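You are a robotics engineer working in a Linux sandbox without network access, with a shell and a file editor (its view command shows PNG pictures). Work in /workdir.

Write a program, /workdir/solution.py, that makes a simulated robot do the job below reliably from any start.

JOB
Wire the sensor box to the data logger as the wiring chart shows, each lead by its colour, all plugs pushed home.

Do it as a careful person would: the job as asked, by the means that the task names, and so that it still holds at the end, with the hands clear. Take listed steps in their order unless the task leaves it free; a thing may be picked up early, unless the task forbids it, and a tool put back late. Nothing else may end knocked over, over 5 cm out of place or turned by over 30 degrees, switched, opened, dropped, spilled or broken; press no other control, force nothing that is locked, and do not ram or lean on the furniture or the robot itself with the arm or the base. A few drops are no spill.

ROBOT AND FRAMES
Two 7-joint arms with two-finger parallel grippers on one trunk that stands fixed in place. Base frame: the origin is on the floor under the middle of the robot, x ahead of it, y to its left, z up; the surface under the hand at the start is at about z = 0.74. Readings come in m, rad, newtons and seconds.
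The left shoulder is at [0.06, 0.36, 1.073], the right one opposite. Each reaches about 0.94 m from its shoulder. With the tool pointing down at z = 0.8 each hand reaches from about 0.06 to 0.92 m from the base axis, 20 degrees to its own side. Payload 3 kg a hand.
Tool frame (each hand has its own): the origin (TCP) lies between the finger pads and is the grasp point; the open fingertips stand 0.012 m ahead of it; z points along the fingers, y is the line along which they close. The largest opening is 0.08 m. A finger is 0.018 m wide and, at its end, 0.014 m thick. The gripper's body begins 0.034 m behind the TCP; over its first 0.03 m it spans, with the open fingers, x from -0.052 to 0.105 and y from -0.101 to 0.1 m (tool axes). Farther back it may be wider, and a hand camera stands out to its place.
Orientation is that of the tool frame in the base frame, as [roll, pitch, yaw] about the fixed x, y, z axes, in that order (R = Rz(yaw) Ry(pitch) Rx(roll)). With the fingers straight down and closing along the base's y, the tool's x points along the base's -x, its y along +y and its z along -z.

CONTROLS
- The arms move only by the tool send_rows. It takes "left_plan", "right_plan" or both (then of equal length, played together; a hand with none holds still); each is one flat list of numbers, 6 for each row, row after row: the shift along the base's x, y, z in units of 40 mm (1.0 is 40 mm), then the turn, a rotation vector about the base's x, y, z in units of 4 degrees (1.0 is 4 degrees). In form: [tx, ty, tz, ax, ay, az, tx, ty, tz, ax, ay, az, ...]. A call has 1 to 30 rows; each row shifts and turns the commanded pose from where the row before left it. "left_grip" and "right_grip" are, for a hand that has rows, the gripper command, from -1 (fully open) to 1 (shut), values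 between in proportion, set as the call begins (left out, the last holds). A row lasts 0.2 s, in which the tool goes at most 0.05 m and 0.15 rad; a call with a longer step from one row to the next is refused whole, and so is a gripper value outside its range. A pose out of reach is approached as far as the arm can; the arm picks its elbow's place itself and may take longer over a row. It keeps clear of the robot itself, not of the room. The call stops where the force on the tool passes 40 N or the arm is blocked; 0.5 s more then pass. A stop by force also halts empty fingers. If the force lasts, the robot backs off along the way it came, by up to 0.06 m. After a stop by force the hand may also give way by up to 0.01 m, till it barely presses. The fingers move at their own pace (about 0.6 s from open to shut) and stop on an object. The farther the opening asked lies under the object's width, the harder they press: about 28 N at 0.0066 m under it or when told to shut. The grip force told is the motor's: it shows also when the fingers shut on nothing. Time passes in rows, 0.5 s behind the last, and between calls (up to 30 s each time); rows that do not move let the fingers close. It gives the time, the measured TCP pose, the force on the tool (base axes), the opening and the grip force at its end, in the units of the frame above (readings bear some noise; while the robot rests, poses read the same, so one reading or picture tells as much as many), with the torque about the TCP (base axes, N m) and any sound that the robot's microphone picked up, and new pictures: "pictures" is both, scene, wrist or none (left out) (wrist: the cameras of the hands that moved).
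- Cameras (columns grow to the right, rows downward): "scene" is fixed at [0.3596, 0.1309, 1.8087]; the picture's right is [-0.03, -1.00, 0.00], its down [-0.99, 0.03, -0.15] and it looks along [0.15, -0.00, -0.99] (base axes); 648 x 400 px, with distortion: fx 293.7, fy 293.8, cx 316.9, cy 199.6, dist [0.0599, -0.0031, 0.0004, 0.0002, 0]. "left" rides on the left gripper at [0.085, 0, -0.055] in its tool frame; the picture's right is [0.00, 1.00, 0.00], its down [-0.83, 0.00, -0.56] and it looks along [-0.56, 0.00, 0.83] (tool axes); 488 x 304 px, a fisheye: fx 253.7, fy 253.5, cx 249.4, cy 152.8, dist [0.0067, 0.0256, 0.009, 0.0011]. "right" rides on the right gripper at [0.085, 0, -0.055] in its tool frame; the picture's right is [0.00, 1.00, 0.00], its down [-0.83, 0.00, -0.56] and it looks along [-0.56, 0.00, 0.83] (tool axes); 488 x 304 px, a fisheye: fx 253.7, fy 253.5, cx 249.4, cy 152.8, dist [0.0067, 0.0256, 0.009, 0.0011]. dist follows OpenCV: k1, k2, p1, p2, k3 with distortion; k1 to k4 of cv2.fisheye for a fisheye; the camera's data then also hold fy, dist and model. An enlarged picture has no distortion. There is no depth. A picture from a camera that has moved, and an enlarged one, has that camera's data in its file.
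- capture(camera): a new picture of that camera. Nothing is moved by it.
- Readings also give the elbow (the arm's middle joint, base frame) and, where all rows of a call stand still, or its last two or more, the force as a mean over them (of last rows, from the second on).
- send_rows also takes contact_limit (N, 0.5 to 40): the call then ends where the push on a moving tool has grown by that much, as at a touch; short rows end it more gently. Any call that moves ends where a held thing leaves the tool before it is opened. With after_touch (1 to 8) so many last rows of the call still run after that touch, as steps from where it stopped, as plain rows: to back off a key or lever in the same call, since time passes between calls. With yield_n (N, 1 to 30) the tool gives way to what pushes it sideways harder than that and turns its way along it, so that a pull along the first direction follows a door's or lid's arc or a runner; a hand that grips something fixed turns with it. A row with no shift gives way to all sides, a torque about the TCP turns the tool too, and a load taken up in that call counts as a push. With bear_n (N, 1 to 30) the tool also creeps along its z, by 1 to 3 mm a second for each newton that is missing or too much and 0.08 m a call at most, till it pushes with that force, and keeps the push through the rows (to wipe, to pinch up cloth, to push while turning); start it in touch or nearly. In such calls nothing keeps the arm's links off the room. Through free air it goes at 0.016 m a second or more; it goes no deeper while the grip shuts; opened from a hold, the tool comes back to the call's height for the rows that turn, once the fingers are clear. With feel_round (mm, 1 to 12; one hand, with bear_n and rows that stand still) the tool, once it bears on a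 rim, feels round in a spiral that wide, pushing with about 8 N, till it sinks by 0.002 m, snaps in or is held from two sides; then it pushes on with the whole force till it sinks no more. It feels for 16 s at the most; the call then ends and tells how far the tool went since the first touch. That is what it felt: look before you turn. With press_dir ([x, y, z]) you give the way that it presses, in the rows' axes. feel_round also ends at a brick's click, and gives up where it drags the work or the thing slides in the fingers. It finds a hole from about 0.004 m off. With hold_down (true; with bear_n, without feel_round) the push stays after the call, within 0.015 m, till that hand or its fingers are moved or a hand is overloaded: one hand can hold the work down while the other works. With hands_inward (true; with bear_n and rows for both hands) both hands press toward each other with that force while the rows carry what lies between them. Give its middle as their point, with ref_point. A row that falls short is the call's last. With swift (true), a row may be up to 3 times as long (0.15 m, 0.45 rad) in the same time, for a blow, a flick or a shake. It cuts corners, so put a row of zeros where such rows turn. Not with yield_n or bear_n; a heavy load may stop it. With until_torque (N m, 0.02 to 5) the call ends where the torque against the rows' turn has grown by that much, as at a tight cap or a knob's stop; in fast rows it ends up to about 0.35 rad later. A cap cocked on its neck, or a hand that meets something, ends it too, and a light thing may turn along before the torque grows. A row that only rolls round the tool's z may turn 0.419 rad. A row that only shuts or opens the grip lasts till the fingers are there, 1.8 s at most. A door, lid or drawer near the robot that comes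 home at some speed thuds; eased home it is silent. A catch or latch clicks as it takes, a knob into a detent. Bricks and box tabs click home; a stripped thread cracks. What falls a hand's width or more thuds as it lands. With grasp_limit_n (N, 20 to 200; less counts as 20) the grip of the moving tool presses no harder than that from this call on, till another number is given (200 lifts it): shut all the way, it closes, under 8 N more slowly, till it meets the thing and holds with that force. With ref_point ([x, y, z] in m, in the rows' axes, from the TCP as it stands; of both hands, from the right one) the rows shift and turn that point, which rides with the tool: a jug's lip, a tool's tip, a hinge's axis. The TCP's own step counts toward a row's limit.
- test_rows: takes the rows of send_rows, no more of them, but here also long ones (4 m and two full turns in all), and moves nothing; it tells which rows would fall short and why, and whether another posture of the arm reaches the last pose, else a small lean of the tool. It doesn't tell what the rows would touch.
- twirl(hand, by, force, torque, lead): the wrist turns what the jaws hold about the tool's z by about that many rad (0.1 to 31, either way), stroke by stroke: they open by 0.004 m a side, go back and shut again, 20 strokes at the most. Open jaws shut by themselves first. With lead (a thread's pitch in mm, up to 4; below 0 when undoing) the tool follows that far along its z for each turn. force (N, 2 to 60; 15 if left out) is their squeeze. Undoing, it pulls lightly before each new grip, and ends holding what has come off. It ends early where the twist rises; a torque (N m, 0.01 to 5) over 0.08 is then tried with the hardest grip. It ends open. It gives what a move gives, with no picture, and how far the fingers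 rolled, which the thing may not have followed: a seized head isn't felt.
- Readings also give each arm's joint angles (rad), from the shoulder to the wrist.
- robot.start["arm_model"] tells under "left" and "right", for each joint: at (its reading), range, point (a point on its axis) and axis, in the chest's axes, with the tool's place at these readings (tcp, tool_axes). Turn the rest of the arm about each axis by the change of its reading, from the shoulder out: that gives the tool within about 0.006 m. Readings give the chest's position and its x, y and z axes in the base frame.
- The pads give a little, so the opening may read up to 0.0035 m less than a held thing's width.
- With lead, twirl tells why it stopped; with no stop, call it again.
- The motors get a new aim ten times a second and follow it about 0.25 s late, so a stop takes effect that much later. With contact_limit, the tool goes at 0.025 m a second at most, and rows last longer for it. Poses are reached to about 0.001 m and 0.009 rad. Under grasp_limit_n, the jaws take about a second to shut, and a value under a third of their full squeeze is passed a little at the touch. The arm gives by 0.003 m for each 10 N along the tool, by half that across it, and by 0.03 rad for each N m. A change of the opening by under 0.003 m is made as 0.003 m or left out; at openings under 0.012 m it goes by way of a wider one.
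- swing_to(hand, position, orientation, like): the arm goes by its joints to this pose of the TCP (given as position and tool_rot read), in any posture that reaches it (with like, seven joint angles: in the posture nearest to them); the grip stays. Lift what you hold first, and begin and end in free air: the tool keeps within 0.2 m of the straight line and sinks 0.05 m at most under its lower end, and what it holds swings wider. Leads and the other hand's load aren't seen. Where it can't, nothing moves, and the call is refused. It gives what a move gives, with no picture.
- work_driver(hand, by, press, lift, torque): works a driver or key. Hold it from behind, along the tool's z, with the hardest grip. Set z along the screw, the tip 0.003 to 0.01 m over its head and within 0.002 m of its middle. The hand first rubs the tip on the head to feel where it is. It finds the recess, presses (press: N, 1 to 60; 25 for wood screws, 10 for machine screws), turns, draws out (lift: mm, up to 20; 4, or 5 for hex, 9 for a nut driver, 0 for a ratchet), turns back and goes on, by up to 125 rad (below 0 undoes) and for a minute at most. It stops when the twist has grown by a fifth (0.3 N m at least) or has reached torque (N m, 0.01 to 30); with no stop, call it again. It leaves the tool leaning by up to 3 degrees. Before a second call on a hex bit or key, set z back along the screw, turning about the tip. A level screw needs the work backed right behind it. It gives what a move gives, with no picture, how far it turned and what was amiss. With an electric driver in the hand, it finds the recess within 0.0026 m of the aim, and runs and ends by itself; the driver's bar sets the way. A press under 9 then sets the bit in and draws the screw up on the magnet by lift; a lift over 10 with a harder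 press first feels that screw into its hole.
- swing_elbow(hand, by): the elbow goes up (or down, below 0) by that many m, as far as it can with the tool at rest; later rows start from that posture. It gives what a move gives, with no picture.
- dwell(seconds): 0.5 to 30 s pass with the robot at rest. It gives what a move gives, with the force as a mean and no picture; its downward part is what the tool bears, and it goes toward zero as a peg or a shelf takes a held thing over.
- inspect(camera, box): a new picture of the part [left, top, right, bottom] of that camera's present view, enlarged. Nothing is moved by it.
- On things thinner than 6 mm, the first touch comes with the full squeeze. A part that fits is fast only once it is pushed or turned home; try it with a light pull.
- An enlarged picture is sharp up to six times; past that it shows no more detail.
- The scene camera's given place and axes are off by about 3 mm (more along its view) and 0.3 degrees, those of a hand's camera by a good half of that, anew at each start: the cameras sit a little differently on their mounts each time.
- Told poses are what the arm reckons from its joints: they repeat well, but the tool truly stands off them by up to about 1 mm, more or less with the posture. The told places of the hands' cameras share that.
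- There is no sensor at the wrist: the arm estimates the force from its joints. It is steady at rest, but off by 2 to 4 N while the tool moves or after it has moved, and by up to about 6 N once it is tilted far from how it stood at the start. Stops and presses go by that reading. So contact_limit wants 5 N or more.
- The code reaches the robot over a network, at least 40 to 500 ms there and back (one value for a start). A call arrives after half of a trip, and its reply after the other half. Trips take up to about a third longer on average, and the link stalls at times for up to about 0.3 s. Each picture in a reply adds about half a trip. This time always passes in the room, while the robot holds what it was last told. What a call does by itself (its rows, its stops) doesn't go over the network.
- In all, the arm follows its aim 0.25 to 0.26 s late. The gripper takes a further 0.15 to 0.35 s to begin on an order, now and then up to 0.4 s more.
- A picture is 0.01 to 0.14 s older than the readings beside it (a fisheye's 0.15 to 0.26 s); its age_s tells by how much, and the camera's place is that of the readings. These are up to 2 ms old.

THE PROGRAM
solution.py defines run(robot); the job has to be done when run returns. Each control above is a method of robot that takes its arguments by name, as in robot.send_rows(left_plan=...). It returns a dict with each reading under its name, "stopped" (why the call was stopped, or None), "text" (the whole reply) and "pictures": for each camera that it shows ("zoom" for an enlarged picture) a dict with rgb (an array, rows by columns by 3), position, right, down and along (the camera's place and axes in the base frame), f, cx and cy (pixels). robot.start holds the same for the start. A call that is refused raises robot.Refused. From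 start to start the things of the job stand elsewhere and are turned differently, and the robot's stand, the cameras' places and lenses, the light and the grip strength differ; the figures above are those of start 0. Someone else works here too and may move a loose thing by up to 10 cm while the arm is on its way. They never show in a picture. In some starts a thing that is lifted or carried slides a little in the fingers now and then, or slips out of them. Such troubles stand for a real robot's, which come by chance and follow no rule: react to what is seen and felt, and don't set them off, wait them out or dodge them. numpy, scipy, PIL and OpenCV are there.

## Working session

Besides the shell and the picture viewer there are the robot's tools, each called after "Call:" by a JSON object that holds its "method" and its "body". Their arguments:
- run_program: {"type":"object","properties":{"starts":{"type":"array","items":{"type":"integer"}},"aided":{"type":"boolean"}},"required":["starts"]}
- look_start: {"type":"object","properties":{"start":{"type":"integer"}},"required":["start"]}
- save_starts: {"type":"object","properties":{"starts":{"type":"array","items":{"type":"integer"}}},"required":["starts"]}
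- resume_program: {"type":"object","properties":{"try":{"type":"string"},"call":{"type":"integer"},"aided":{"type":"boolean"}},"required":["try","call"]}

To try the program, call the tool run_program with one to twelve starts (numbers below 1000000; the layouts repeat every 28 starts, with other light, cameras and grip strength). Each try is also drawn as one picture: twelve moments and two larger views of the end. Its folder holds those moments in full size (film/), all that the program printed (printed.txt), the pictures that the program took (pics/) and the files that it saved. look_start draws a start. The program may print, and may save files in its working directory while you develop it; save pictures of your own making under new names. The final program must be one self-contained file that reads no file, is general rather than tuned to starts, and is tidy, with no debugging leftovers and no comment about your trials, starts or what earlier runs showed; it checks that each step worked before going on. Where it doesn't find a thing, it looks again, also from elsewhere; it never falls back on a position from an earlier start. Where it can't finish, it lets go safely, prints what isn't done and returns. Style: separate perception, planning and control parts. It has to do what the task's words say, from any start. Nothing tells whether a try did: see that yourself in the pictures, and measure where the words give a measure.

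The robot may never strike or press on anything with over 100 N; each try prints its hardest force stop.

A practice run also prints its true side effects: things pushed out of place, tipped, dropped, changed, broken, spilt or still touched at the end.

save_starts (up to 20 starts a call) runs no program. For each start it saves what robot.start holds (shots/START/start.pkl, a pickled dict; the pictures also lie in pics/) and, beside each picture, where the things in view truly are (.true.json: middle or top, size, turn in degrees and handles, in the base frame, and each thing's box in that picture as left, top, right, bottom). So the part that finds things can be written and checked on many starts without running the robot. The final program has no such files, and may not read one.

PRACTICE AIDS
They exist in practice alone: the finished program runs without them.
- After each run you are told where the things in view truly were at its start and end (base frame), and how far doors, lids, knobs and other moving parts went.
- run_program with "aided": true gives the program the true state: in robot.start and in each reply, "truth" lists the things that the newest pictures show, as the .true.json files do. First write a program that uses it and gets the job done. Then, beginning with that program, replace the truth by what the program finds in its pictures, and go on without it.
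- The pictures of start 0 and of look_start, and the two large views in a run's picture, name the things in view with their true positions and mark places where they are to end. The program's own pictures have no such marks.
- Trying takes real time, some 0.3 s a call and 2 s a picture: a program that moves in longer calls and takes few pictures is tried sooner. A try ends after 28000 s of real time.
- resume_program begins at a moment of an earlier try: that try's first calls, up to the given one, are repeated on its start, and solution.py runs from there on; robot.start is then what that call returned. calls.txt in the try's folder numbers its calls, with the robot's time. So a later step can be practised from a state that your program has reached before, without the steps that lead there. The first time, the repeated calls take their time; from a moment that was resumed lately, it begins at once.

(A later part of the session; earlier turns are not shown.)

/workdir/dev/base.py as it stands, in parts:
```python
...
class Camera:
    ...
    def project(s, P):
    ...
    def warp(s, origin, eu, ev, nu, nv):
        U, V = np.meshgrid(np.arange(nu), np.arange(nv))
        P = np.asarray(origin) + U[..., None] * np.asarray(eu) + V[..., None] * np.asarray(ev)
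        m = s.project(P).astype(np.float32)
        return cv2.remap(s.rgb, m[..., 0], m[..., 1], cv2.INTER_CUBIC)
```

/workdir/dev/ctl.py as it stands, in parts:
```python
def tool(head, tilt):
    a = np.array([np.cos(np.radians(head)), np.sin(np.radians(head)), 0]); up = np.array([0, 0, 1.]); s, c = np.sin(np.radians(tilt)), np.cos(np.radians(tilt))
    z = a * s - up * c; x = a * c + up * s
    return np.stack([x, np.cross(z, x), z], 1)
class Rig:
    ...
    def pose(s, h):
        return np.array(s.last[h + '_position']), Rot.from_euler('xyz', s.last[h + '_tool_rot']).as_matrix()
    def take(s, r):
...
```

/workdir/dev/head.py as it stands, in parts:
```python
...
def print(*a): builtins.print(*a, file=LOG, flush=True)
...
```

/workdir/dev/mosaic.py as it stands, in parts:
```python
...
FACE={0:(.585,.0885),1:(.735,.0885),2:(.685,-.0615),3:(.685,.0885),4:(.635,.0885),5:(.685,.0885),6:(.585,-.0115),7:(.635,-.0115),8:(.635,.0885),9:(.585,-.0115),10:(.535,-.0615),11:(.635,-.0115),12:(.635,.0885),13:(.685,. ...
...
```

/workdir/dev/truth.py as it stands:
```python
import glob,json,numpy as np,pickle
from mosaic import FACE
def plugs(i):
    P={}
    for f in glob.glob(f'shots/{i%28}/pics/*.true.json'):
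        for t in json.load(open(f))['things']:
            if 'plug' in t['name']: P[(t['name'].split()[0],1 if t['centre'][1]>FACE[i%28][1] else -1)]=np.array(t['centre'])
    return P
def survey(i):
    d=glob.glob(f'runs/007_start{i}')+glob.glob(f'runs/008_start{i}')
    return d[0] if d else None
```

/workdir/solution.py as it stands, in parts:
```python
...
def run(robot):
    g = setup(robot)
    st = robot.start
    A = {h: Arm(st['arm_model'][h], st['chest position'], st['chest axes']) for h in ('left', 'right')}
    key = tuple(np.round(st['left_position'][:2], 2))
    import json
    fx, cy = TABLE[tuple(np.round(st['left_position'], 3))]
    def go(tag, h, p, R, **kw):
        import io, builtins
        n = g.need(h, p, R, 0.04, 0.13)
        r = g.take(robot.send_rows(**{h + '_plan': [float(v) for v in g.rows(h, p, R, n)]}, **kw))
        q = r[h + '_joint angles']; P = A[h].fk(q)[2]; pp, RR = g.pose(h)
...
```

```bash
cd /workdir; for s in 10 17; do grep -v '^go' runs/013_start$s/log.txt | sed 's/  */ /g; s/\[ /[/g; s/ \]/]/g' | cut -c1-190; echo; done
```

```text
hover l [0.28 0.16 0.85] e1.1/0.2 [-0.32 -0.46 1.35 2.92 0.62 0.62 2.07] W [0.34 0.21 1.06] E [-0.03 0.24 1.36] 
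down l [0.28 0.16 0.78] e0.6/0.2 [-1.03 -0.45 2.16 2.84 0.91 0.38 1.89] W [0.34 0.2 0.98] E [0.03 0.17 1.34] 
via l [0.38 0.12 0.81] e0.6/0.3 [-1.19 -0.52 2.08 2.63 0.69 0.42 1.32] W [0.26 0.17 1.01] E [0.06 0.15 1.33] 
via2 l [0.38 0.12 0.8] e0.8/0.1 [-1.78 -0.31 2.62 2.75 0.53 -0.02 0.33] W [0.27 0.21 0.98] E [0.14 0.21 1.35] 
ins l [0.5 0.12 0.8] e0.6/0.1 [-2.12 -0.46 2.74 2.45 0.43 0.11 0.24] W [0.16 0.2 0.98] E [0.2 0.2 1.32] 
up l [0.48 0.12 0.87] e0.9/0.2 [-1.68 -0.22 2.28 2.58 0.16 0.24 0.47] W [0.18 0.22 1.06] E [0.14 0.25 1.37] 
over l [0.4 0.12 1.06] e0.5/0.2 [-1.58 0.17 2.12 2.17 0.13 1.5 0.54] W [0.09 0.23 1.28] E [0.13 0.37 1.39] 
hover l [0.28 0.23 0.85] e47.3/17.5 [-2.34 0.4 2.85 3.01 -0.28 0.64 2.08] W [0.29 0.31 1.1] E [0.04 0.41 1.4] 
down l [0.28 0.23 0.78] e106.6/16.8 [-2.34 0.36 2.84 3.02 -0.28 0.61 2.09] W [0.28 0.31 1.09] E [0.05 0.4 1.4] 
via l [0.38 -0.01 0.81] e178.8/13.0 [-2.18 0.11 2.84 2.85 -0.21 0.51 2.07] W [0.26 0.25 1.07] E [0.11 0.34 1.4] 
via2 l [0.38 -0.01 0.8] e1.2/0.4 [-1.81 -0.41 2.72 2.48 -0.02 0.16 0.96] W [0.24 0.12 0.99] E [0.14 0.18 1.33] 
ins l [0.5 -0.01 0.8] e1.1/0.4 [-1.94 -0.59 2.7 2.19 0.32 0.28 0.55] W [0.15 0.1 0.98] E [0.18 0.15 1.29] 
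up l [0.48 -0.01 0.87] e1.3/0.5 [-1.68 -0.4 2.46 2.31 0.24 0.38 0.62] W [0.17 0.1 1.06] E [0.13 0.18 1.34] 
over l [0.4 0.12 1.06] e1.1/0.5 [-1.77 0.14 2.3 2.18 0.16 1.51 0.51] W [0.1 0.22 1.28] E [0.12 0.36 1.39] 
hover l [0.42 0.19 0.85] e34.1/16.4 [-1.91 0.03 2.39 2.64 -0.14 0.65 2.08] W [0.17 0.26 1.1] E [0.13 0.33 1.39] 
down l [0.42 0.19 0.78] e0.6/0.1 [-1.66 -0.51 2.32 2.58 0.6 0.43 1.87] W [0.19 0.22 0.98] E [0.14 0.16 1.32] 
via l [0.38 0.14 0.81] e0.7/0.2 [-1.35 -0.37 2.15 2.7 0.38 0.3 1.51] W [0.25 0.2 1.01] E [0.09 0.19 1.35] 
via2 l [0.38 0.16 0.8] e1.0/0.4 [-1.97 -0.25 2.6 2.85 0. -0.1 0.64] W [0.26 0.28 0.99] E [0.16 0.24 1.36] 
ins l [0.5 0.16 0.8] e1.0/0.4 [-2.39 -0.39 2.86 2.53 0.09 0.06 0.42] W [0.15 0.26 0.98] E [0.22 0.24 1.33] 
up l [0.48 0.16 0.87] e1.0/0.2 [-1.92 -0.13 2.4 2.65 -0.06 0.21 0.55] W [0.18 0.27 1.06] E [0.15 0.28 1.38] 
over l [0.4 0.12 1.06] e0.2/0.5 [-1.81 0.13 2.33 2.17 0.17 1.5 0.5] W [0.09 0.22 1.28] E [0.12 0.36 1.39] 
strad l [0.48 0.16 0.87] e0.8/0.5 [-1.89 -0.17 2.26 2.66 -0.81 0.03 1.21] W [0.17 0.3 1.05] E [0.15 0.28 1.38] 
down l [0.49 0.16 0.78] e0.7/0.2 [-2.01 -0.54 2.4 2.58 -0.67 -0.26 1.21] W [0.16 0.3 0.97] E [0.2 0.19 1.31] 
turn l [0.43 0.13 0.78] e0.3/0.4 [-2.26 -0.56 2.54 2.57 -1.17 -0.57 0.56] W [0.14 0.34 0.95] E [0.24 0.22 1.31] 
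up l [0.43 0.13 0.87] e0.6/0.3 [-2.23 -0.3 2.47 2.45 -1.89 -0.47 1.23] W [0.09 0.32 1.05] E [0.2 0.27 1.35] 
over l [0.4 0.12 1.06] e161.4/65.7 [-2.2 -0.3 2.54 2.24 -2.45 -0.57 2.06] W [0.05 0.26 1.1] E [0.19 0.26 1.36] 
hover r [0.28 -0.28 0.85] e73.5/21.1 [-0.75 -1.62 1.48 3.03 1.36 1.56 0.65] W [0.29 -0.19 1.09] E [-0.11 -0.08 1.06] 
down r [0.28 -0.28 0.78] e133.4/21.3 [-0.76 -1.62 1.48 3.03 1.36 1.56 0.65] W [0.29 -0.19 1.09] E [-0.11 -0.08 1.07] 
via r [0.38 -0.24 0.81] e0.8/0.3 [-0.87 -1.41 1.82 2.75 1.62 1.15 0.61] W [0.25 -0.11 1.] E [-0.08 -0.07 1.1] 
via2 r [0.38 -0.24 0.8] e0.6/0.0 [-0.87 -1.4 1.87 2.82 1.92 1.13 -0.6] W [0.26 -0.13 0.99] E [-0.08 -0.07 1.11] 
ins r [0.5 -0.24 0.8] e0.9/0.2 [-1.3 -1.44 1.83 2.48 1.83 1.14 -0.68] W [0.14 -0.13 0.98] E [0.05 -0.03 1.09] 
up r [0.48 -0.24 0.87] e0.7/0.4 [-1.14 -1.39 1.63 2.62 1.66 1.21 -0.65] W [0.17 -0.13 1.06] E [0. -0.04 1.13] 
over r [0.4 -0.24 1.06] e0.9/0.2 [-1.32 -1.1 1.21 2.22 0.73 2. -0.53] W [0.09 -0.14 1.28] E [0.07 -0.08 1.24] 
hover r [0.28 -0.35 0.85] e51.0/18.2 [-0.78 -1.62 1.49 3.03 1.37 1.61 0.6] W [0.29 -0.19 1.09] E [-0.11 -0.08 1.06] 
down r [0.28 -0.35 0.78] e118.7/18.4 [-0.78 -1.62 1.49 3.03 1.37 1.61 0.6] W [0.29 -0.19 1.09] E [-0.11 -0.08 1.06] 
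via r [0.38 -0.11 0.81] e1.2/0.3 [-0.8 -1.41 1.79 2.53 1.48 1.18 0.93] W [0.26 -0. 1.] E [-0.1 -0.08 1.1] 
via2 r [0.38 -0.11 0.8] e0.8/0.4 [-0.75 -1.41 1.84 2.62 1.78 1.1 -0.26] W [0.28 -0.03 0.99] E [-0.12 -0.09 1.1] 
ins r [0.5 -0.11 0.8] e2.1/0.2 [-1.16 -1.43 1.84 2.32 1.73 1.09 -0.36] W [0.15 -0.02 0.98] E [0.01 -0.04 1.1] 
up r [0.48 -0.11 0.87] e1.5/0.2 [-1.02 -1.37 1.66 2.44 1.57 1.16 -0.31] W [0.18 -0.02 1.06] E [-0.03 -0.05 1.13] 
over r [0.4 -0.24 1.06] e0.5/0.1 [-1.28 -1. 1.22 2.23 0.69 1.94 -0.47] W [0.09 -0.14 1.28] E [0.06 -0.1 1.27] 
hover r [0.42 -0.31 0.85] e0.6/0.5 [-1.17 -1.42 1.66 2.67 1.4 1.3 1.1] W [0.18 -0.16 1.04] E [0.01 -0.04 1.11] 
down r [0.42 -0.31 0.78] e0.7/0.3 [-1.24 -1.44 1.89 2.62 1.59 1.2 1.08] W [0.18 -0.15 0.97] E [0.03 -0.03 1.09] 
via r [0.38 -0.26 0.81] e1.0/0.2 [-0.91 -1.4 1.82 2.77 1.64 1.14 0.54] W [0.25 -0.12 1.] E [-0.07 -0.06 1.11] 
via2 r [0.38 -0.28 0.8] e0.5/0.2 [-0.96 -1.4 1.87 2.86 1.96 1.16 -0.73] W [0.26 -0.16 0.99] E [-0.06 -0.06 1.1] 
ins r [0.5 -0.28 0.8] e0.4/0.4 [-1.36 -1.45 1.83 2.52 1.87 1.17 -0.79] W [0.14 -0.16 0.98] E [0.07 -0.03 1.09] 
up r [0.48 -0.28 0.87] e0.6/0.5 [-1.22 -1.4 1.62 2.64 1.67 1.24 -0.74] W [0.16 -0.16 1.06] E [0.03 -0.04 1.12] 
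over r [0.4 -0.24 1.06] e1.2/0.7 [-1.33 -1.14 1.21 2.22 0.75 2.02 -0.56] W [0.09 -0.14 1.28] E [0.07 -0.07 1.23] 
strad r [0.48 -0.28 0.87] e0.9/0.7 [-1.12 -1.44 1.68 2.71 1.87 1.13 -0.76] W [0.19 -0.16 1.04] E [-0. -0.04 1.1] 
down r [0.49 -0.28 0.78] e1.0/0.2 [-1.25 -1.43 1.94 2.61 2.12 0.99 -0.86] W [0.18 -0.15 0.95] E [0.03 -0.04 1.09] 
turn r [0.43 -0.25 0.78] e0.5/0.4 [-1.21 -1.42 1.85 2.76 2.14 1.46 -1.94] W [0.2 -0.19 0.99] E [0.02 -0.04 1.1] 
up r [0.43 -0.25 0.87] e0.8/0.1 [-1.12 -1.43 1.57 2.82 1.89 1.55 -1.87] W [0.21 -0.19 1.07] E [-0. -0.04 1.12] 
over r [0.4 -0.24 1.06] e1.5/0.6 [-1.41 -1.31 1.18 2.2 0.82 2.14 -0.67] W [0.09 -0.12 1.28] E [0.09 -0.05 1.18] 

hover l [0.32 0.36 0.85] e0.7/0.3 [-0.89 -0.8 1.5 3.03 1.13 0.7 1.12] W [0.33 0.13 1.04] E [-0.02 0.14 1.3] 
down l [0.32 0.36 0.78] e0.9/0.3 [-1.4 -0.7 2.08 2.9 1.51 0.46 0.87] W [0.32 0.11 0.96] E [0.09 0.12 1.29] 
via l [0.43 0.32 0.81] e0.7/0.7 [-1.46 -0.71 1.96 2.7 1.27 0.47 0.4] W [0.24 0.09 1.] E [0.11 0.12 1.29] 
via2 l [0.43 0.32 0.8] e0.3/0.1 [-1.68 -0.53 2.12 2.69 1.67 0.34 -1.1] W [0.23 0.1 0.99] E [0.15 0.17 1.32] 
ins l [0.55 0.32 0.8] e0.9/0.1 [-1.91 -0.76 2.17 2.37 1.45 0.52 -0.9] W [0.13 0.11 0.99] E [0.21 0.14 1.27] 
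up l [0.52 0.32 0.87] e0.5/0.2 [-1.59 -0.58 1.84 2.54 1.2 0.52 -0.73] W [0.17 0.12 1.06] E [0.14 0.17 1.33] 
over l [0.45 0.32 1.06] e1.0/0.5 [-1.4 -0.59 1.3 2.16 0.42 1.71 -0.35] W [0.1 0.15 1.28] E [0.11 0.19 1.35] 
hover l [0.32 0.43 0.85] e1.2/0.3 [-1.18 -1.09 1.63 3.01 1.43 0.91 0.62] W [0.31 0.18 1.04] E [0.03 0.07 1.22] 
down l [0.32 0.43 0.78] e0.9/0.1 [-1.41 -1.09 2. 2.91 1.76 0.82 0.48] W [0.3 0.17 0.96] E [0.09 0.06 1.19] 
via l [0.43 0.19 0.81] e0.9/0.5 [-1.11 -1.08 1.87 2.55 1.34 0.84 0.73] W [0.25 -0.01 1.] E [0. 0.07 1.2] 
via2 l [0.43 0.19 0.8] e0.9/0.6 [-1.16 -0.96 1.93 2.61 1.67 0.7 -0.6] W [0.26 0. 0.99] E [0.02 0.08 1.23] 
ins l [0.55 0.19 0.8] e0.6/0.3 [-1.5 -1.1 1.98 2.27 1.56 0.79 -0.57] W [0.14 0. 0.98] E [0.12 0.06 1.19] 
up l [0.52 0.19 0.87] e1.0/0.4 [-1.28 -1. 1.75 2.42 1.4 0.84 -0.5] W [0.18 0.01 1.06] E [0.06 0.08 1.23] 
over l [0.45 0.32 1.06] e0.6/0.4 [-1.48 -0.76 1.32 2.14 0.53 1.78 -0.47] W [0.1 0.14 1.28] E [0.12 0.15 1.32] 
hover l [0.47 0.39 0.85] e0.8/0.4 [-1.5 -1.34 1.69 2.55 1.37 1.18 0.91] W [0.17 0.14 1.04] E [0.12 0.05 1.14] 
down l [0.47 0.39 0.78] e0.5/0.2 [-1.57 -1.38 1.89 2.5 1.55 1.09 0.89] W [0.17 0.14 0.97] E [0.14 0.05 1.11] 
via l [0.43 0.34 0.81] e0.6/0.3 [-1.27 -1.31 1.83 2.69 1.63 1.01 0.27] W [0.23 0.1 0.99] E [0.04 0.04 1.13] 
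via2 l [0.43 0.36 0.8] e1.1/0.4 [-1.35 -1.36 1.84 2.74 1.92 1.15 -1.01] W [0.24 0.15 0.99] E [0.07 0.04 1.12] 
ins l [0.55 0.36 0.8] e1.1/0.3 [-1.66 -1.45 1.82 2.38 1.84 1.19 -0.96] W [0.12 0.15 0.99] E [0.17 0.05 1.09] 
up l [0.52 0.36 0.87] e1.6/0.2 [-1.53 -1.38 1.63 2.52 1.68 1.26 -0.94] W [0.15 0.15 1.06] E [0.13 0.05 1.13] 
over l [0.45 0.32 1.06] e1.4/0.7 [-1.62 -1.18 1.26 2.1 0.74 2.01 -0.74] W [0.08 0.12 1.27] E [0.15 0.08 1.22] 
strad l [0.52 0.36 0.87] e0.7/0.8 [-1.46 -1.41 1.66 2.6 1.88 1.17 -1.] W [0.18 0.15 1.05] E [0.11 0.04 1.12] 
down l [0.53 0.36 0.78] e0.8/0.5 [-1.57 -1.4 1.9 2.5 2.1 1.03 -1.08] W [0.17 0.14 0.96] E [0.14 0.04 1.1] 
turn l [0.48 0.33 0.78] e1.4/0.3 [-1.55 -1.44 1.81 2.62 2.04 1.54 -2.13] W [0.19 0.18 1.] E [0.13 0.04 1.09] 
up l [0.48 0.33 0.87] e0.6/0.4 [-1.49 -1.42 1.56 2.67 1.84 1.63 -2.07] W [0.2 0.18 1.08] E [0.12 0.04 1.12] 
over l [0.45 0.32 1.06] e0.6/0.2 [-1.7 -1.37 1.22 2.07 0.82 2.15 -0.87] W [0.08 0.11 1.27] E [0.18 0.07 1.16] 
hover r [0.32 -0.08 0.85] e1.6/0.3 [2.46 1. -1.44 2.57 1.09 1.06 1.77] W [0.34 -0.19 1.06] E [-0.1 -0.13 1.23] 
down r [0.32 -0.08 0.78] e0.9/0.3 [2.31 1.05 -1.2 2.52 1.27 0.96 1.71] W [0.34 -0.18 0.98] E [-0.08 -0.09 1.2] 
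via r [0.43 -0.04 0.81] e0.9/0.2 [2.06 1.06 -1.22 2.28 1.15 0.89 1.1] W [0.26 -0.15 1.] E [-0.01 -0.07 1.2] 
via2 r [0.43 -0.04 0.8] e0.8/0.5 [1.99 0.88 -1.08 2.37 1.34 0.57 -0.12] W [0.28 -0.17 0.99] E [0.02 -0.09 1.24] 
ins r [0.55 -0.04 0.8] e1.3/0.1 [1.57 0.91 -0.93 2.08 1.15 0.57 -0.11] W [0.16 -0.17 0.98] E [0.13 -0.08 1.23] 
up r [0.52 -0.04 0.87] e1.2/0.4 [1.8 0.77 -1.14 2.22 1.02 0.62 -0.02] W [0.19 -0.18 1.05] E [0.08 -0.1 1.28] 
over r [0.45 -0.04 1.06] e1.1/0.1 [1.7 0.48 -1.32 1.83 0.61 1.74 0.22] W [0.1 -0.2 1.28] E [0.12 -0.19 1.34] 
hover r [0.32 -0.15 0.85] e1.2/0.4 [2.51 1.05 -1.49 2.74 1.18 1.04 1.52] W [0.35 -0.24 1.05] E [-0.11 -0.13 1.22] 
down r [0.32 -0.15 0.78] e1.0/0.4 [2.33 1.08 -1.21 2.67 1.39 0.94 1.45] W [0.35 -0.24 0.98] E [-0.09 -0.1 1.2] 
via r [0.43 0.09 0.81] e1.1/0.1 [2.07 1.39 -1.33 1.92 1.27 1.22 1.3] W [0.26 -0.03 1.01] E [-0.02 -0.04 1.11] 
via2 r [0.43 0.09 0.8] e0.8/0.3 [2.12 1.31 -1.25 2.05 1.44 0.96 0.14] W [0.28 -0.06 0.99] E [-0.04 -0.05 1.13] 
ins r [0.55 0.09 0.8] e1.0/0.2 [1.78 1.39 -1.24 1.74 1.42 1. 0.1] W [0.16 -0.06 0.98] E [0.07 -0.04 1.1] 
up r [0.52 0.09 0.87] e27.0/0.4 [1.91 1.54 -1.46 1.83 1.56 1.25 0.09] W [0.18 -0.06 1.03] E [0.03 -0.03 1.07] 
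over r [0.45 -0.04 1.06] e263.8/42.1 [1.91 1.54 -1.46 1.83 1.56 1.25 0.09] W [0.18 -0.06 1.03] E [0.03 -0.03 1.07] 
hover r [0.47 -0.11 0.85] e1.0/0.2 [2. 1.44 -1.48 2.26 1.31 1.41 1.54] W [0.19 -0.19 1.05] E [0. -0.04 1.11] 
down r [0.47 -0.11 0.78] e0.3/0.2 [1.95 1.43 -1.3 2.22 1.4 1.26 1.55] W [0.19 -0.19 0.98] E [0.02 -0.04 1.1] 
via r [0.43 -0.06 0.81] e0.5/0.1 [2.16 1.39 -1.35 2.31 1.4 1.16 0.98] W [0.26 -0.16 1.] E [-0.05 -0.06 1.11] 
via2 r [0.43 -0.08 0.8] e0.7/0.5 [2.19 1.32 -1.29 2.45 1.69 1. -0.27] W [0.28 -0.2 0.99] E [-0.06 -0.06 1.13] 
ins r [0.55 -0.08 0.8] e0.9/0.3 [1.83 1.42 -1.3 2.13 1.65 1.06 -0.3] W [0.15 -0.2 0.98] E [0.06 -0.03 1.1] 
up r [0.52 -0.08 0.87] e1.1/0.4 [1.97 1.34 -1.45 2.26 1.53 1.13 -0.28] W [0.19 -0.2 1.06] E [0.02 -0.04 1.14] 
over r [0.45 -0.04 1.06] e0.9/0.4 [1.77 0.75 -1.53 1.81 0.8 1.88 0.07] W [0.1 -0.19 1.28] E [0.1 -0.13 1.3] 
strad r [0.52 -0.08 0.87] e0.8/0.9 [1.99 1.11 -1.32 2.32 1.49 0.73 -0.3] W [0.21 -0.2 1.03] E [0.01 -0.06 1.2] 
down r [0.53 -0.08 0.78] e0.7/0.5 [1.85 1.22 -1.12 2.21 1.69 0.63 -0.38] W [0.2 -0.19 0.94] E [0.05 -0.04 1.15] 
turn r [0.48 -0.05 0.78] e0.8/0.3 [1.94 1.13 -1.19 2.35 1.95 0.96 -1.61] W [0.22 -0.21 0.98] E [0.03 -0.05 1.18] 
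up r [0.48 -0.05 0.87] e1.2/0.4 [2.06 1.02 -1.4 2.41 1.73 1. -1.5] W [0.23 -0.22 1.06] E [0. -0.08 1.23] 
over r [0.45 -0.04 1.06] e0.4/0.2 [1.76 0.91 -1.62 1.78 0.91 2. -0.01] W [0.1 -0.18 1.28] E [0.09 -0.1 1.27] 
```

```bash
cd /workdir; python3 - <<'E'
import sys; sys.path.insert(0,'dev')
from base import *; from truth import *
np.set_printoptions(precision=3,suppress=True,linewidth=200)
def feat(c):
    l=np.log(np.asarray(c,float)+4); return np.stack([l[...,0]-l[...,1],l[...,2]-l[...,1],l.mean(-1)],-1)
M=[];W=[];N=[];DK=[]
for i in range(28):
    d=survey(i)
    if not d: continue
    fx,cy=FACE[i]
    for h,s in (('left',1),('right',-1)):
        c=Camera(pickle.load(open(f'{d}/b_{h}.pkl','rb'))[0])
        o=feat(c.warp([fx-0.005,cy+s*0.3,0.74],[0,-s*.002,0],[-.002,0,0],100,100))
        m=np.median(o.reshape(-1,3),0); M.append([-(m[0]+m[1])/2,m[0]-m[1],m[2]])
        N.append(1.48*np.median(np.abs(o-m).reshape(-1,3),0))
        p=plugs(i).get(('white',s))
        if p is not None:
            u,v=c.project([p[0],p[1]-s*.0105,.754]).round().astype(int); m=feat(c.rgb[v-2:v+3,u-2:u+3].mean((0,1))); W.append([-(m[0]+m[1])/2,m[0]-m[1],m[2]])
for n,v in (('mat',M),('white',W),('noise',N)): print(n,*np.percentile(v,[0,5,50,95,100],axis=0))
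E
python3 - <<'E'
import sys; sys.path.insert(0,'dev')
from base import *; import glob
ims=[]
for i in (0,10,22,23):
    s=pickle.load(open(f'shots/{i}/start.pkl','rb')); ims.append(s['pictures']['scene']['rgb'][:,:,::-1])
cv2.imwrite('v/m.png',np.vstack([np.hstack(ims[:2]),np.hstack(ims[2:])]))
E
```

```text
mat [ 0.113 -0.251  4.162] [ 0.125 -0.203  4.313] [ 0.141 -0.043  4.582] [0.168 0.061 4.753] [0.174 0.117 4.79 ]
white [-0.024 -0.137  4.805] [-0.017 -0.054  5.108] [0.001 0.039 5.373] [0.025 0.137 5.543] [0.031 0.188 5.555]
noise [0.015 0.012 0.074] [0.016 0.013 0.075] [0.02  0.017 0.107] [0.025 0.022 0.17 ] [0.026 0.023 0.188]
```

View /workdir/v/m.png

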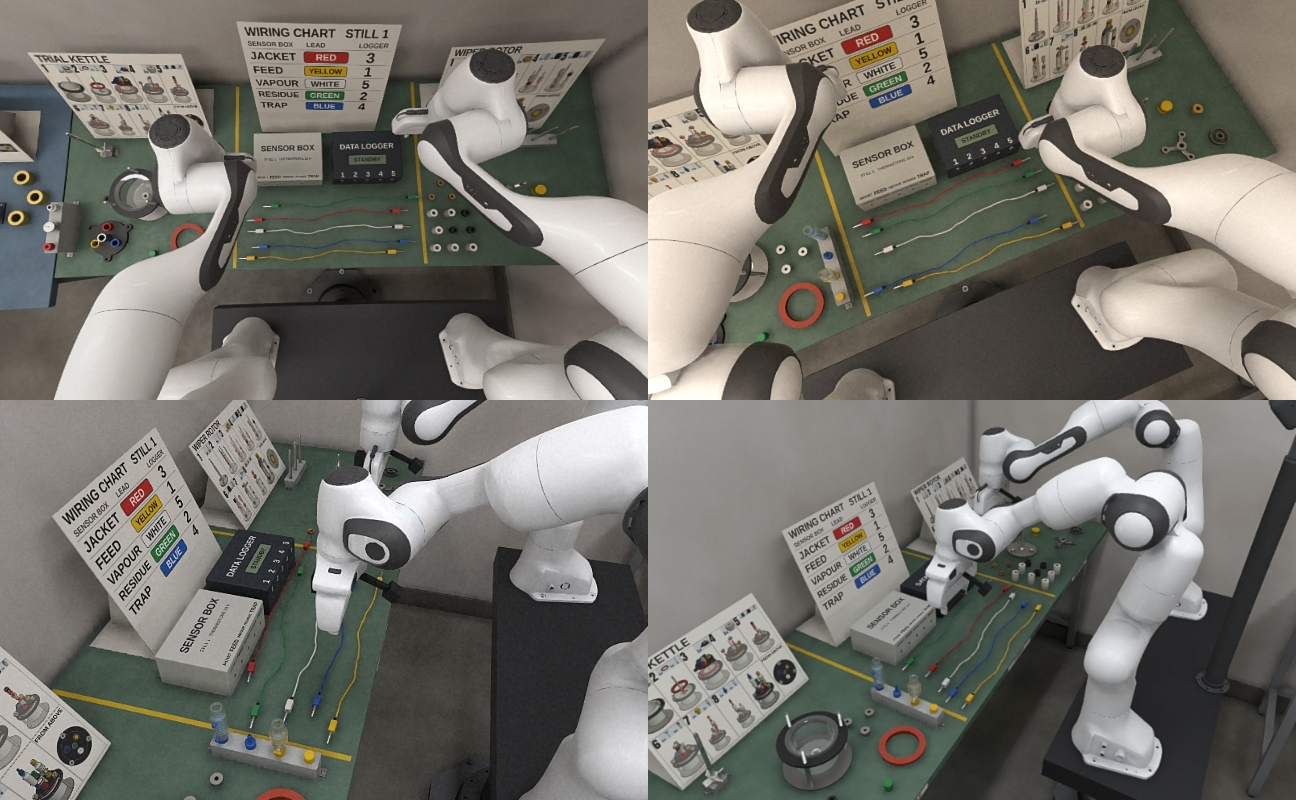

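```bash
mkdir -p /workdir/src; cd /workdir; cat > src/a_head.py <<'E'
"""Wire the sensor box to the data logger as the wiring chart shows.

Perception finds the boxes, reads the chart and locates the plugs in the hands' pictures.
Planning picks a grasp that clears everything near, and shifts a plug that has none.
Control moves the arms, grips, and pushes each plug home by feel.
"""
import itertools
from dataclasses import dataclass, replace

import cv2
import numpy as np
from scipy.optimize import linear_sum_assignment
from scipy.spatial.transform import Rotation

# Sizes of the equipment, in metres.
TABLE = 0.74
BOX_DEPTH, BOX_WIDTH, BOX_HEIGHT = 0.17, 0.235, 0.09
SOCKET_HEIGHT, SOCKET_PITCH, SOCKET_RADIUS = 0.04, 0.043, 0.0038
BODY_HALF, BODY_SIDE = 0.014, 0.007
PIN_TIP, PIN_RADIUS = 0.044, 0.003
SLEEVE_END, SLEEVE_RADIUS = 0.023, 0.0045
CABLE_LENGTH, CABLE_RADIUS = 0.45, 0.00225

COLOURS = ("red", "yellow", "green", "blue", "white")
UP = np.array([0.0, 0.0, 1.0])


def along(heading):
    """Level unit vector for a heading in degrees."""
    return np.array([np.cos(np.radians(heading)), np.sin(np.radians(heading)), 0.0])


def wrapped(angle):
    return (angle + 180.0) % 360.0 - 180.0


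@dataclass
class Plug:
    """A plug: the middle of its body and the way its pin points, in degrees."""
    colour: str
    place: np.ndarray
    heading: float
    pitch: float = 0.0
    score: float = 0.0

    def point(self, distance):
        """The point on its axis that far ahead of the body's middle."""
        pitch = np.radians(self.pitch)
        return self.place + distance * (np.cos(pitch) * along(self.heading) + np.sin(pitch) * UP)


@dataclass
class Socket:
    """A socket: the middle of its mouth, the heading into it and the lead that belongs in it."""
    place: np.ndarray
    heading: float
    colour: str = ""
    filled: bool = False
E
cat > src/b_see.py <<'E'


# ---------------------------------------------------------------- perception

# Greenness and warmth of each coloured lead, in log units from those of the mat.
CHROMA = {"red": (-0.59, 1.04), "yellow": (0.24, 1.19), "green": (0.42, -0.17), "blue": (-0.22, -0.77)}


def ramp(value, low, high):
    return np.clip((value - low) / (high - low), 0.0, 1.0)


def blurred(image, sigma):
    return cv2.GaussianBlur(np.asarray(image, np.float32), (0, 0), sigma)


def grid(origin, down, right, rows, columns):
    """Points of a plane, laid out as the pixels of a picture."""
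    return origin + np.multiply.outer(rows, down)[:, None] + np.multiply.outer(columns, right)


class View:
    """A picture together with the geometry of the camera that took it."""

    def __init__(self, picture):
        self.rgb = picture["rgb"]
        self.eye = np.array(picture["position"], float)
        self.axes = Rotation.from_matrix([picture["right"], picture["down"], picture["along"]]).as_matrix()
        self.focal = np.array([picture["f"], picture.get("fy") or picture["f"]])
        self.centre = np.array([picture["cx"], picture["cy"]])
        self.fisheye = picture["dist"] if picture.get("model") == "fisheye" else None

    def project(self, points):
        local = (np.asarray(points, float) - self.eye) @ self.axes.T
        if self.fisheye is None:
            return local[..., :2] / np.maximum(local[..., 2:], 1e-4) * self.focal + self.centre
        radius = np.linalg.norm(local[..., :2], axis=-1, keepdims=True) + 1e-12
        angle = np.arctan2(radius, local[..., 2:])
        bent = angle * np.polyval([*self.fisheye[::-1], 1.0], angle ** 2)
        return local[..., :2] / radius * bent * self.focal + self.centre

    def sample(self, image, points, outside=0.0):
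        """The image's values where a two-dimensional array of points shows."""
        pixels = self.project(points).astype(np.float32)
        return cv2.remap(image, pixels[..., 0], pixels[..., 1], cv2.INTER_LINEAR,
                         borderMode=cv2.BORDER_CONSTANT, borderValue=(outside,) * 3)


class Tones(dict):
    """How much each pixel looks like mat, a lead's colour, grey metal or black, from 0 to 1."""

    def __init__(self, view, distance):
        super().__init__()
        self.view = view
        scale = view.focal[0] / distance
        log = np.log(blurred(view.rgb, max(0.6, 0.0003 * scale)) + 4.0)
        green = log[..., 1] - (log[..., 0] + log[..., 2]) / 2
        warm = log[..., 0] - log[..., 2]
        matlike = (green > 0.08) & (green < 0.24) & (np.abs(warm) < 0.4)
        usual = (np.median(green[matlike]), np.median(warm[matlike])) if matlike.mean() > 0.02 else (0.14, -0.04)
        green, warm = green - usual[0], warm - usual[1]
        self["mat"] = ramp(np.hypot(np.minimum(green, green / 2) / 0.07, warm / 0.18), 1.3, 0.7)
        self["mat"] *= ramp(green, 0.22, 0.14)
        light = log.mean(axis=2)
        weight = self["mat"] + 1e-3
        small = [cv2.resize(image, None, fx=0.25, fy=0.25, interpolation=cv2.INTER_AREA)
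                 for image in (light * weight, weight)]
        level = blurred(small[0], 0.004 * scale) / blurred(small[1], 0.004 * scale)
        self["light"] = light = light - cv2.resize(level, light.shape[::-1])
        for colour, (g, w) in CHROMA.items():
            share = (green * g + warm * w) / (g * g + w * w)
            astray = np.abs(green * w - warm * g) / (g * g + w * w)
            self[colour] = ramp(share, 0.15, 0.75) * ramp(astray - 0.3 * share, 0.2, 0.0)
        self["grey"] = ramp(green, -0.02, -0.11) * ramp(np.hypot(green + 0.14, warm - 0.08), 0.4, 0.25)
        self["white"] = self["grey"] * ramp(light, -0.3, 0.4)
        self["black"] = ramp(light, -0.2, -0.7) * ramp(green, 0.05, -0.05)
        for name in self:
            self[name] = self[name].astype(np.float32)

    def at(self, name, points):
        return self.view.sample(self[name], points)


def plug_scores(tones, colour, poses, margin):
    """How well plugs at the poses (x, y, z, heading, pitch) match a picture: body, pin, sleeve."""
    turns = Rotation.from_euler("ZY", poses[:, 3:] * [1, -1], degrees=True).as_matrix()
    eye = np.einsum("nji,nj->ni", turns, tones.view.eye - poses[:, :3])

    def seen(name, local):
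        local = np.broadcast_to(local, (len(poses), *np.shape(local)[-2:]))
        return tones.at(name, poses[:, None, :3] + local @ turns.transpose(0, 2, 1)).mean(axis=1)

    sides = [(x, s * BODY_SIDE, 0, s) for s in (1, -1) for x in np.linspace(-0.01, 0.01, 5)]
    ends = [(s * BODY_HALF, y, s, 0) for s in (1, -1) for y in (-0.005, -0.004, 0.004, 0.005)]
    outline = np.array(sides + ends)
    normal = np.c_[outline[:, 2:], np.zeros(len(outline))]
    rim = np.tile(np.c_[outline[:, :2], np.zeros(len(outline))], (len(poses), 1, 1))
    facing = np.einsum("nkj,kj->nk", eye[:, None] - rim, normal) > 0
    rim[..., 2] = np.where(facing, -BODY_SIDE, BODY_SIDE) * 0.9
    core = [(x, 0, BODY_SIDE) for x in np.linspace(-0.008, 0.008, 5)]
    body = (2 * seen(colour, rim - margin * normal) + seen(colour, core)) / 3 - seen(colour, rim + margin * normal)
    pin = np.array([(x, 0, 0) for x in np.linspace(0.028, PIN_TIP - 0.003, 5)])
    across = np.array([0, 1.0, 0])
    inner = np.vstack([pin + s * max(PIN_RADIUS - margin, 0) * across for s in (1, -1)])
    outer = np.vstack([pin + s * (PIN_RADIUS + margin) * across for s in (1, -1)])
    sleeve = [(x, y, 0.002) for x in (-0.0185, -0.021) for y in (-0.0015, 0.0015)]
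    return np.stack([body, seen("grey", inner) - seen("grey", outer), seen("black", sleeve)], axis=1)


def climb(score, start, steps, rounds=14):
    """Pattern search for the highest score near start; steps of zero stay fixed."""
    best, steps = np.array(start, float), np.array(steps, float)
    moves = np.array(list(itertools.product(*[(0, -1, 1) if step else (0,) for step in steps])))
    for _ in range(rounds):
        values = score(best + moves * steps)
        index = int(np.argmax(values))
        best = best + moves[index] * steps
        if index == 0:
            steps = steps / 2
    return best, values[index]


def fit_plug(tones, colour, place, reach, margin):
    """The plug that lies level within reach of a place and matches the picture best."""
    weights = np.array([0.6, 0.25, 0.15])
    offsets = np.arange(-reach, reach + 1e-6, 0.002)
    poses = np.array([(place[0] + dx, place[1] + dy, place[2], heading, 0.0)
                      for dx in offsets for dy in offsets for heading in range(0, 360, 10)])
    start = poses[np.argmax(plug_scores(tones, colour, poses, 0.0025) @ weights)]
    pose, score = climb(lambda p: plug_scores(tones, colour, p, margin) @ weights, start, (0.001, 0.001, 0, 3, 0))
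    return Plug(colour, pose[:3], wrapped(pose[3]), 0.0, score)


def find_plugs(tones, area, cell):
    """Plugs on the table within an area, which is a grid of points with that spacing."""
    level = area + BODY_SIDE * UP
    plugs = []
    for colour in COLOURS:
        blobs = blurred(tones.at(colour, level), 0.005 / cell)
        for _ in range(8):
            row, column = np.unravel_index(np.argmax(blobs), blobs.shape)
            if blobs[row, column] < 0.5:
                break
            plug = fit_plug(tones, colour, level[row, column], 0.008, 0.002)
            cv2.circle(blobs, (int(column), int(row)), int(0.02 / cell), 0.0, -1)
            plugs.append(plug)
    return plugs
E
cat > dev/t_plugs.py <<'E'
import sys,time; sys.path.insert(0,'dev')
exec(open('src/a_head.py').read()+open('src/b_see.py').read())
from truth import *
good=[];bad=[]
t=time.time()
for i in range(28):
    d=survey(i)
    if not d: continue
    fx,cy=FACE[i]
    for h,s in (('left',1),('right',-1)):
        v=View(pickle.load(open(f'{d}/b_{h}.pkl','rb'))[0]); T=Tones(v,0.4)
        area=grid(np.array([fx,cy,.74]),[-1,0,0],[0,s,0],np.arange(-.05,.3,.002),np.arange(0,.37,.002))
        P=find_plugs(T,area,.002); TR=plugs(i)
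        for p in P:
            q=TR.get((p.colour,s))
            e=None if q is None else (p.point(.0105)-q)[:2]*1e3
            sc=plug_scores(T,p.colour,np.array([[*p.place,p.heading,0]]),.002)[0]
            (good if e is not None and np.hypot(*e)<8 else bad).append((round(p.score,2),i,h[0],p.colour,np.round([fx-p.place[0],p.place[1]-cy],3).tolist(),round(p.heading),np.round(sc,2).tolist(),None if e is None else e.round(1).tolist()))
print(time.time()-t,len(good),len(bad))
for g in sorted(good)[:14]: print(g)
print('bad')
for g in sorted(bad)[::-1][:16]: print(g)
E=np.array([g[-1] for g in good]); print(E.mean(0),E.std(0))
E
python3 dev/t_plugs.py | sed 's/np.float[0-9]*//g'
```

```text
20.367568254470825 210 697
((0.74), 15, 'r', 'yellow', [0.259, -0.228], -93, [0.9399999976158142, 0.3100000023841858, 0.6899999976158142], [3.2, 1.8])
((0.76), 13, 'r', 'green', [0.014, -0.343], -80, [0.6499999761581421, 0.9900000095367432, 0.8700000047683716], [1.5, -3.6])
((0.77), 25, 'l', 'yellow', [0.25, 0.251], 92, [0.7300000190734863, 0.7699999809265137, 0.9100000262260437], [1.5, 0.1])
((0.78), 25, 'r', 'red', [0.138, -0.19], -109, [0.8999999761581421, 0.5600000023841858, 0.6499999761581421], [1.2, 0.3])
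((0.8), 1, 'r', 'yellow', [0.269, -0.258], -94, [0.7400000095367432, 0.9300000071525574, 0.8600000143051147], [-1.7, -0.6])
((0.8), 4, 'l', 'yellow', [0.272, 0.261], 92, [0.9100000262260437, 0.5199999809265137, 0.8399999737739563], [1.0, 0.1])
((0.81), 1, 'r', 'green', [0.005, -0.337], -81, [0.7300000190734863, 0.9800000190734863, 0.8399999737739563], [-1.4, -1.4])
((0.81), 13, 'r', 'yellow', [0.263, -0.243], -90, [0.75, 0.8600000143051147, 0.9700000286102295], [-1.1, -1.7])
((0.82), 25, 'r', 'yellow', [0.238, -0.244], -89, [0.800000011920929, 0.949999988079071, 0.6399999856948853], [0.2, 0.7])
((0.83), 2, 'l', 'yellow', [0.232, 0.232], 88, [0.800000011920929, 0.9300000071525574, 0.7799999713897705], [3.8, 1.3])
((0.83), 4, 'r', 'green', [0.003, -0.335], -82, [0.7599999904632568, 0.9900000095367432, 0.8600000143051147], [-2.3, -2.1])
((0.83), 17, 'l', 'green', [0.073, 0.253], 89, [0.8299999833106995, 0.8100000023841858, 0.8899999856948853], [-1.3, 2.2])
((0.83), 23, 'r', 'yellow', [0.266, -0.226], -91, [0.9200000166893005, 0.8399999737739563, 0.47999998927116394], [0.9, 0.5])
((0.84), 17, 'r', 'yellow', [0.261, -0.239], -93, [0.8500000238418579, 0.8799999952316284, 0.75], [-2.3, 1.2])
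bad
((0.58), 0, 'l', 'yellow', [0.256, 0.279], -94, [0.7200000286102295, -0.019999999552965164, 1.0], [0.2, -20.2])
((0.57), 15, 'r', 'blue', [0.225, -0.238], 90, [0.7200000286102295, 0.07999999821186066, 0.7699999809265137], [2.8, 24.8])
((0.54), 4, 'r', 'white', [0.293, -0.037], 100, [0.47999998927116394, 0.4399999976158142, 0.9300000071525574], [-136.6, 248.4])
((0.52), 12, 'r', 'white', [0.297, -0.006], 98, [0.41999998688697815, 0.4699999988079071, 0.9700000286102295], [-137.5, 283.2])
((0.49), 22, 'r', 'red', [0.008, -0.031], -92, [0.5199999809265137, 0.4699999988079071, 0.4399999976158142], [5.5, 300.0])
((0.49), 8, 'r', 'white', [0.287, -0.028], 105, [0.44999998807907104, 0.36000001430511475, 0.9100000262260437], [-154.1, 276.9])
((0.48), 22, 'r', 'red', [0.009, -0.053], -92, [0.4399999976158142, 0.5600000023841858, 0.5], [4.7, 278.0])
((0.47), 18, 'r', 'white', [0.243, -0.021], 138, [0.5899999737739563, 0.46000000834465027, 0.0], [-86.8, 231.3])
((0.47), 0, 'r', 'white', [0.245, -0.018], 138, [0.6000000238418579, 0.4300000071525574, 0.0], [-92.8, 247.3])
((0.46), 22, 'r', 'red', [0.01, -0.156], -122, [0.3700000047683716, 0.3199999928474426, 1.0], [-1.5, 176.9])
((0.46), 22, 'l', 'red', [0.016, 0.129], -91, [0.3799999952316284, 0.3400000035762787, 0.9700000286102295], [2.3, -58.9])
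((0.46), 17, 'r', 'white', [0.251, -0.064], 136, [0.5799999833106995, 0.4399999976158142, 0.0], [-141.2, 219.2])
((0.46), 1, 'l', 'white', [-0.015, 0.03], 77, [0.550000011920929, 0.5, 0.019999999552965164], [178.8, -193.2])
((0.45), 20, 'r', 'white', [0.286, -0.02], 111, [0.38999998569488525, 0.30000001192092896, 0.9300000071525574], [-127.1, 258.4])
((0.45), 13, 'r', 'white', [0.233, -0.36], 70, [0.3100000023841858, 0.5699999928474426, 0.7799999713897705], [-74.1, -126.4])
((0.45), 7, 'r', 'white', [0.28, -0.364], 83, [0.550000011920929, 0.4699999988079071, 0.0], [-113.1, -132.6])
[0.22238095 0.43380952] [1.89935429 1.55169639]
```

```bash
cd /workdir; cat >> src/a_head.py <<'E'


@dataclass
class Pose:
    """A pose of a hand, camera behind: the fingers lean by tilt degrees toward the heading."""
    place: np.ndarray
    heading: float = 0.0
    tilt: float = 0.0

    @property
    def turn(self):
        return Rotation.from_euler("ZY", [self.heading, 180.0 - self.tilt], degrees=True)

    def shifted(self, shift):
        return replace(self, place=self.place + shift)

    def at_height(self, height):
        return self.shifted((height - self.place[2]) * UP)

    def toward(self, other, share):
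        return Pose(self.place + share * (other.place - self.place),
                    self.heading + share * wrapped(other.heading - self.heading),
                    self.tilt + share * (other.tilt - self.tilt))
E
cat > src/d_act.py <<'E'


# ---------------------------------------------------------------- control

class Trouble(Exception):
    """A step did not work out."""


class Hand:
    """One arm with its gripper and camera."""

    def __init__(self, robot, name):
        self.robot, self.name = robot, name
        self.side = 1 if name == "left" else -1
        self.reading = robot.start
        self.shoulder = np.add(robot.start["chest position"], robot.start["arm_model"][name]["point"][0])
        self.camera = View(robot.start["pictures"][name])
        self.mount = (self.turn.inv().apply(self.camera.eye - self.place), self.camera.axes @ self.turn.as_matrix())
        self.aim = (self.place, self.turn)

    def read(self, key):
        return self.reading[f"{self.name}_{key}"]

    @property
    def place(self):
        return np.array(self.read("position"))

    @property
    def turn(self):
        return Rotation.from_euler("xyz", self.read("tool_rot"))

    @property
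    def pose(self):
        x_axis = self.turn.apply([1.0, 0.0, 0.0])
        return Pose(self.place, np.degrees(np.arctan2(-x_axis[1], -x_axis[0])), -np.degrees(np.arcsin(x_axis[2])))

    def misses(self, pose):
        """Whether the hand stands clearly off a pose."""
        return (np.linalg.norm(pose.place - self.place) > 0.004
                or (pose.turn * self.turn.inv()).magnitude() > 0.04)

    def rows(self, poses, step):
        """Rows that lead from the commanded pose through the poses."""
        rows, (place, turn) = [], self.aim
        for start, end in zip([replace(self.pose, place=place), *poses], poses):
            angle = (end.turn * start.turn.inv()).magnitude()
            count = int(max(np.linalg.norm(end.place - start.place) / step, angle / 0.135)) + 1
            for index in range(1, count + 1):
                pose = start.toward(end, index / count)
                rows.append([*(pose.place - place) / 0.04, *(pose.turn * turn.inv()).as_rotvec(degrees=True) / 4])
                place, turn = pose.place, pose.turn
        return np.array(rows)

    def send(self, rows, **options):
        plan = {f"{self.name}_plan": np.ravel(rows).tolist()}
        self.reading = self.robot.send_rows(**plan, **options)
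        note(self, 'rows', len(rows), options)  #DBG
        return self.reading["stopped"]

    def follow(self, *poses, step=0.045, **options):
        """Goes through the poses; returns why it was stopped, or None."""
        rows = self.rows(poses, step)
        for first in range(0, len(rows), 30):
            stopped = self.send(rows[first:first + 30], **options)
            if stopped:
                self.aim = (self.place, self.turn)
                return stopped
        lost = np.linalg.norm(poses[-1].place - self.place) > 0.015
        self.aim = (self.place, self.turn) if lost else (poses[-1].place, poses[-1].turn)
        return None

    def swing(self, pose):
        """Goes by the joints to a pose high above the table, ending with the elbow up."""
        bearing = np.arctan2(*(pose.place - self.shoulder)[1::-1])
        roll = np.clip(self.side * (np.radians(pose.heading) - bearing), -3.3, 1.7)
        like = [-self.side * bearing, 0.4, 0.0, 2.2, 0.0, 0.6, roll]
        self.reading = self.robot.swing_to(hand=self.name, position=pose.place.tolist(),
                                           orientation=pose.turn.as_euler("xyz").tolist(),
                                           like=[float(angle) for angle in like])
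        self.aim = (pose.place, pose.turn)
        note(self, 'swing', np.round(pose.place, 3), pose.heading)  #DBG

    def look(self, points=None, margin=0):
        """A picture from this hand: the whole view, or the part round some points enlarged."""
        if points is None:
            return View(self.robot.capture(camera=self.name)["pictures"][self.name])
        self.camera.eye = self.place + self.turn.apply(self.mount[0])
        self.camera.axes = self.mount[1] @ self.turn.as_matrix().T
        pixels = self.camera.project(np.reshape(points, (-1, 3)))
        size = np.array(self.camera.rgb.shape[1::-1]) - 1
        low = np.clip(pixels.min(axis=0) - margin, 0, size - 40)
        high = np.clip(pixels.max(axis=0) + margin, low + 40, size)
        box = [int(value) for value in (*low, *high)]
        return View(self.robot.inspect(camera=self.name, box=box)["pictures"]["zoom"])
E
cat > src/z_dbg.py <<'E'
LOG = open('log.txt', 'w')  #DBG
np.set_printoptions(suppress=True, linewidth=250, legacy='1.25')  #DBG
def log(*a): print(*a, file=LOG, flush=True)  #DBG
def note(h, *a):  #DBG
    r = h.reading; p = h.pose  #DBG
    extra = [l[:140] for l in r['text'].split('\n') if l and not l.startswith(('left', 'right', 'chest', 'clock', 'stops so far'))]  #DBG
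    log('   ', r.get('clock'), h.name[0], *a, '->', np.round(p.place, 4), round(p.heading, 1), round(p.tilt, 1), 'F', h.read('ft_force'), 'w', h.read('gripper_width'), 'q', np.round(h.read('joint angles'), 2), r['stopped'] or '', extra or '')  #DBG
E
cat src/a_head.py src/z_dbg.py src/b_see.py src/d_act.py > solution.py; cat >> solution.py <<'E'
def run(robot):
    import time
    L, R = Hand(robot, 'left'), Hand(robot, 'right')
    fx, cy = TAB[tuple(np.round(robot.start['left_position'], 3))]
    park = lambda h: Pose(np.array([0.38, h.side * 0.52, 1.12]), h.side * 20, -15)
    t = time.time()
    R.swing(park(R)); L.swing(Pose(np.array([0.42, 0.04, 1.10]), 0, 12))
    log('t', time.time() - t)
    L.look()
    L.swing(Pose(np.array([fx - 0.10, cy, 1.12]), 0, 22))
    L.look()
    L.look([[fx + 0.2, cy + 0.2, 0.82], [fx + 0.33, cy - 0.2, 1.15], [fx + 0.2, cy - 0.2, 0.82]], 5)
    L.swing(Pose(np.array([fx - 0.13, cy, 1.06]), 0, -32))
    for s in (1, -1):
        L.look([[x, cy + s * y, 0.74] for x in (fx + 0.05, fx - 0.31) for y in (-0.02, 0.42)], 0)
    for h, o in ((L, None), (R, L)):
        if o: o.follow(o.pose.at_height(0.97)); o.swing(park(o))
        p = Pose(np.array([fx - 0.065, cy + h.side * 0.137, 0.905]), 0, 12)
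        h.swing(p.at_height(0.97))
        r = robot.test_rows(**{h.name + '_plan': np.ravel(h.rows([p, p.shifted([0.6, 0, 0])], 0.3)).tolist()}); log({k: v for k, v in r.items() if k != 'pictures'})
        r = robot.test_rows(**{h.name + '_plan': np.ravel(h.rows([p], 0.3)).tolist()}); log({k: v for k, v in r.items() if k != 'pictures'})
        h.follow(p)
        h.look([[fx, cy + h.side * 0.137 + y, z] for y in (-0.125, 0.125) for z in (0.76, 0.835)], 3)
E
python3 - <<'E' >> solution.py
import sys,pickle,numpy as np; sys.path.insert(0,'dev')
from mosaic import FACE
print('TAB =',{tuple(float(v) for v in np.round(pickle.load(open(f'shots/{i}/start.pkl','rb'))['left_position'],3)):FACE[i] for i in range(28)})
E
python3 -c "
exec(open('src/a_head.py').read()); exec(open('dev/ctl.py').read().split('class Rig')[0].replace('def tool','from scipy.spatial.transform import Rotation as Rot\ndef tool'))
print(np.abs(Pose(np.zeros(3),30,12).turn.as_matrix()-tool(210,-12)).max())"
```

```text
2.220446049250313e-16
```

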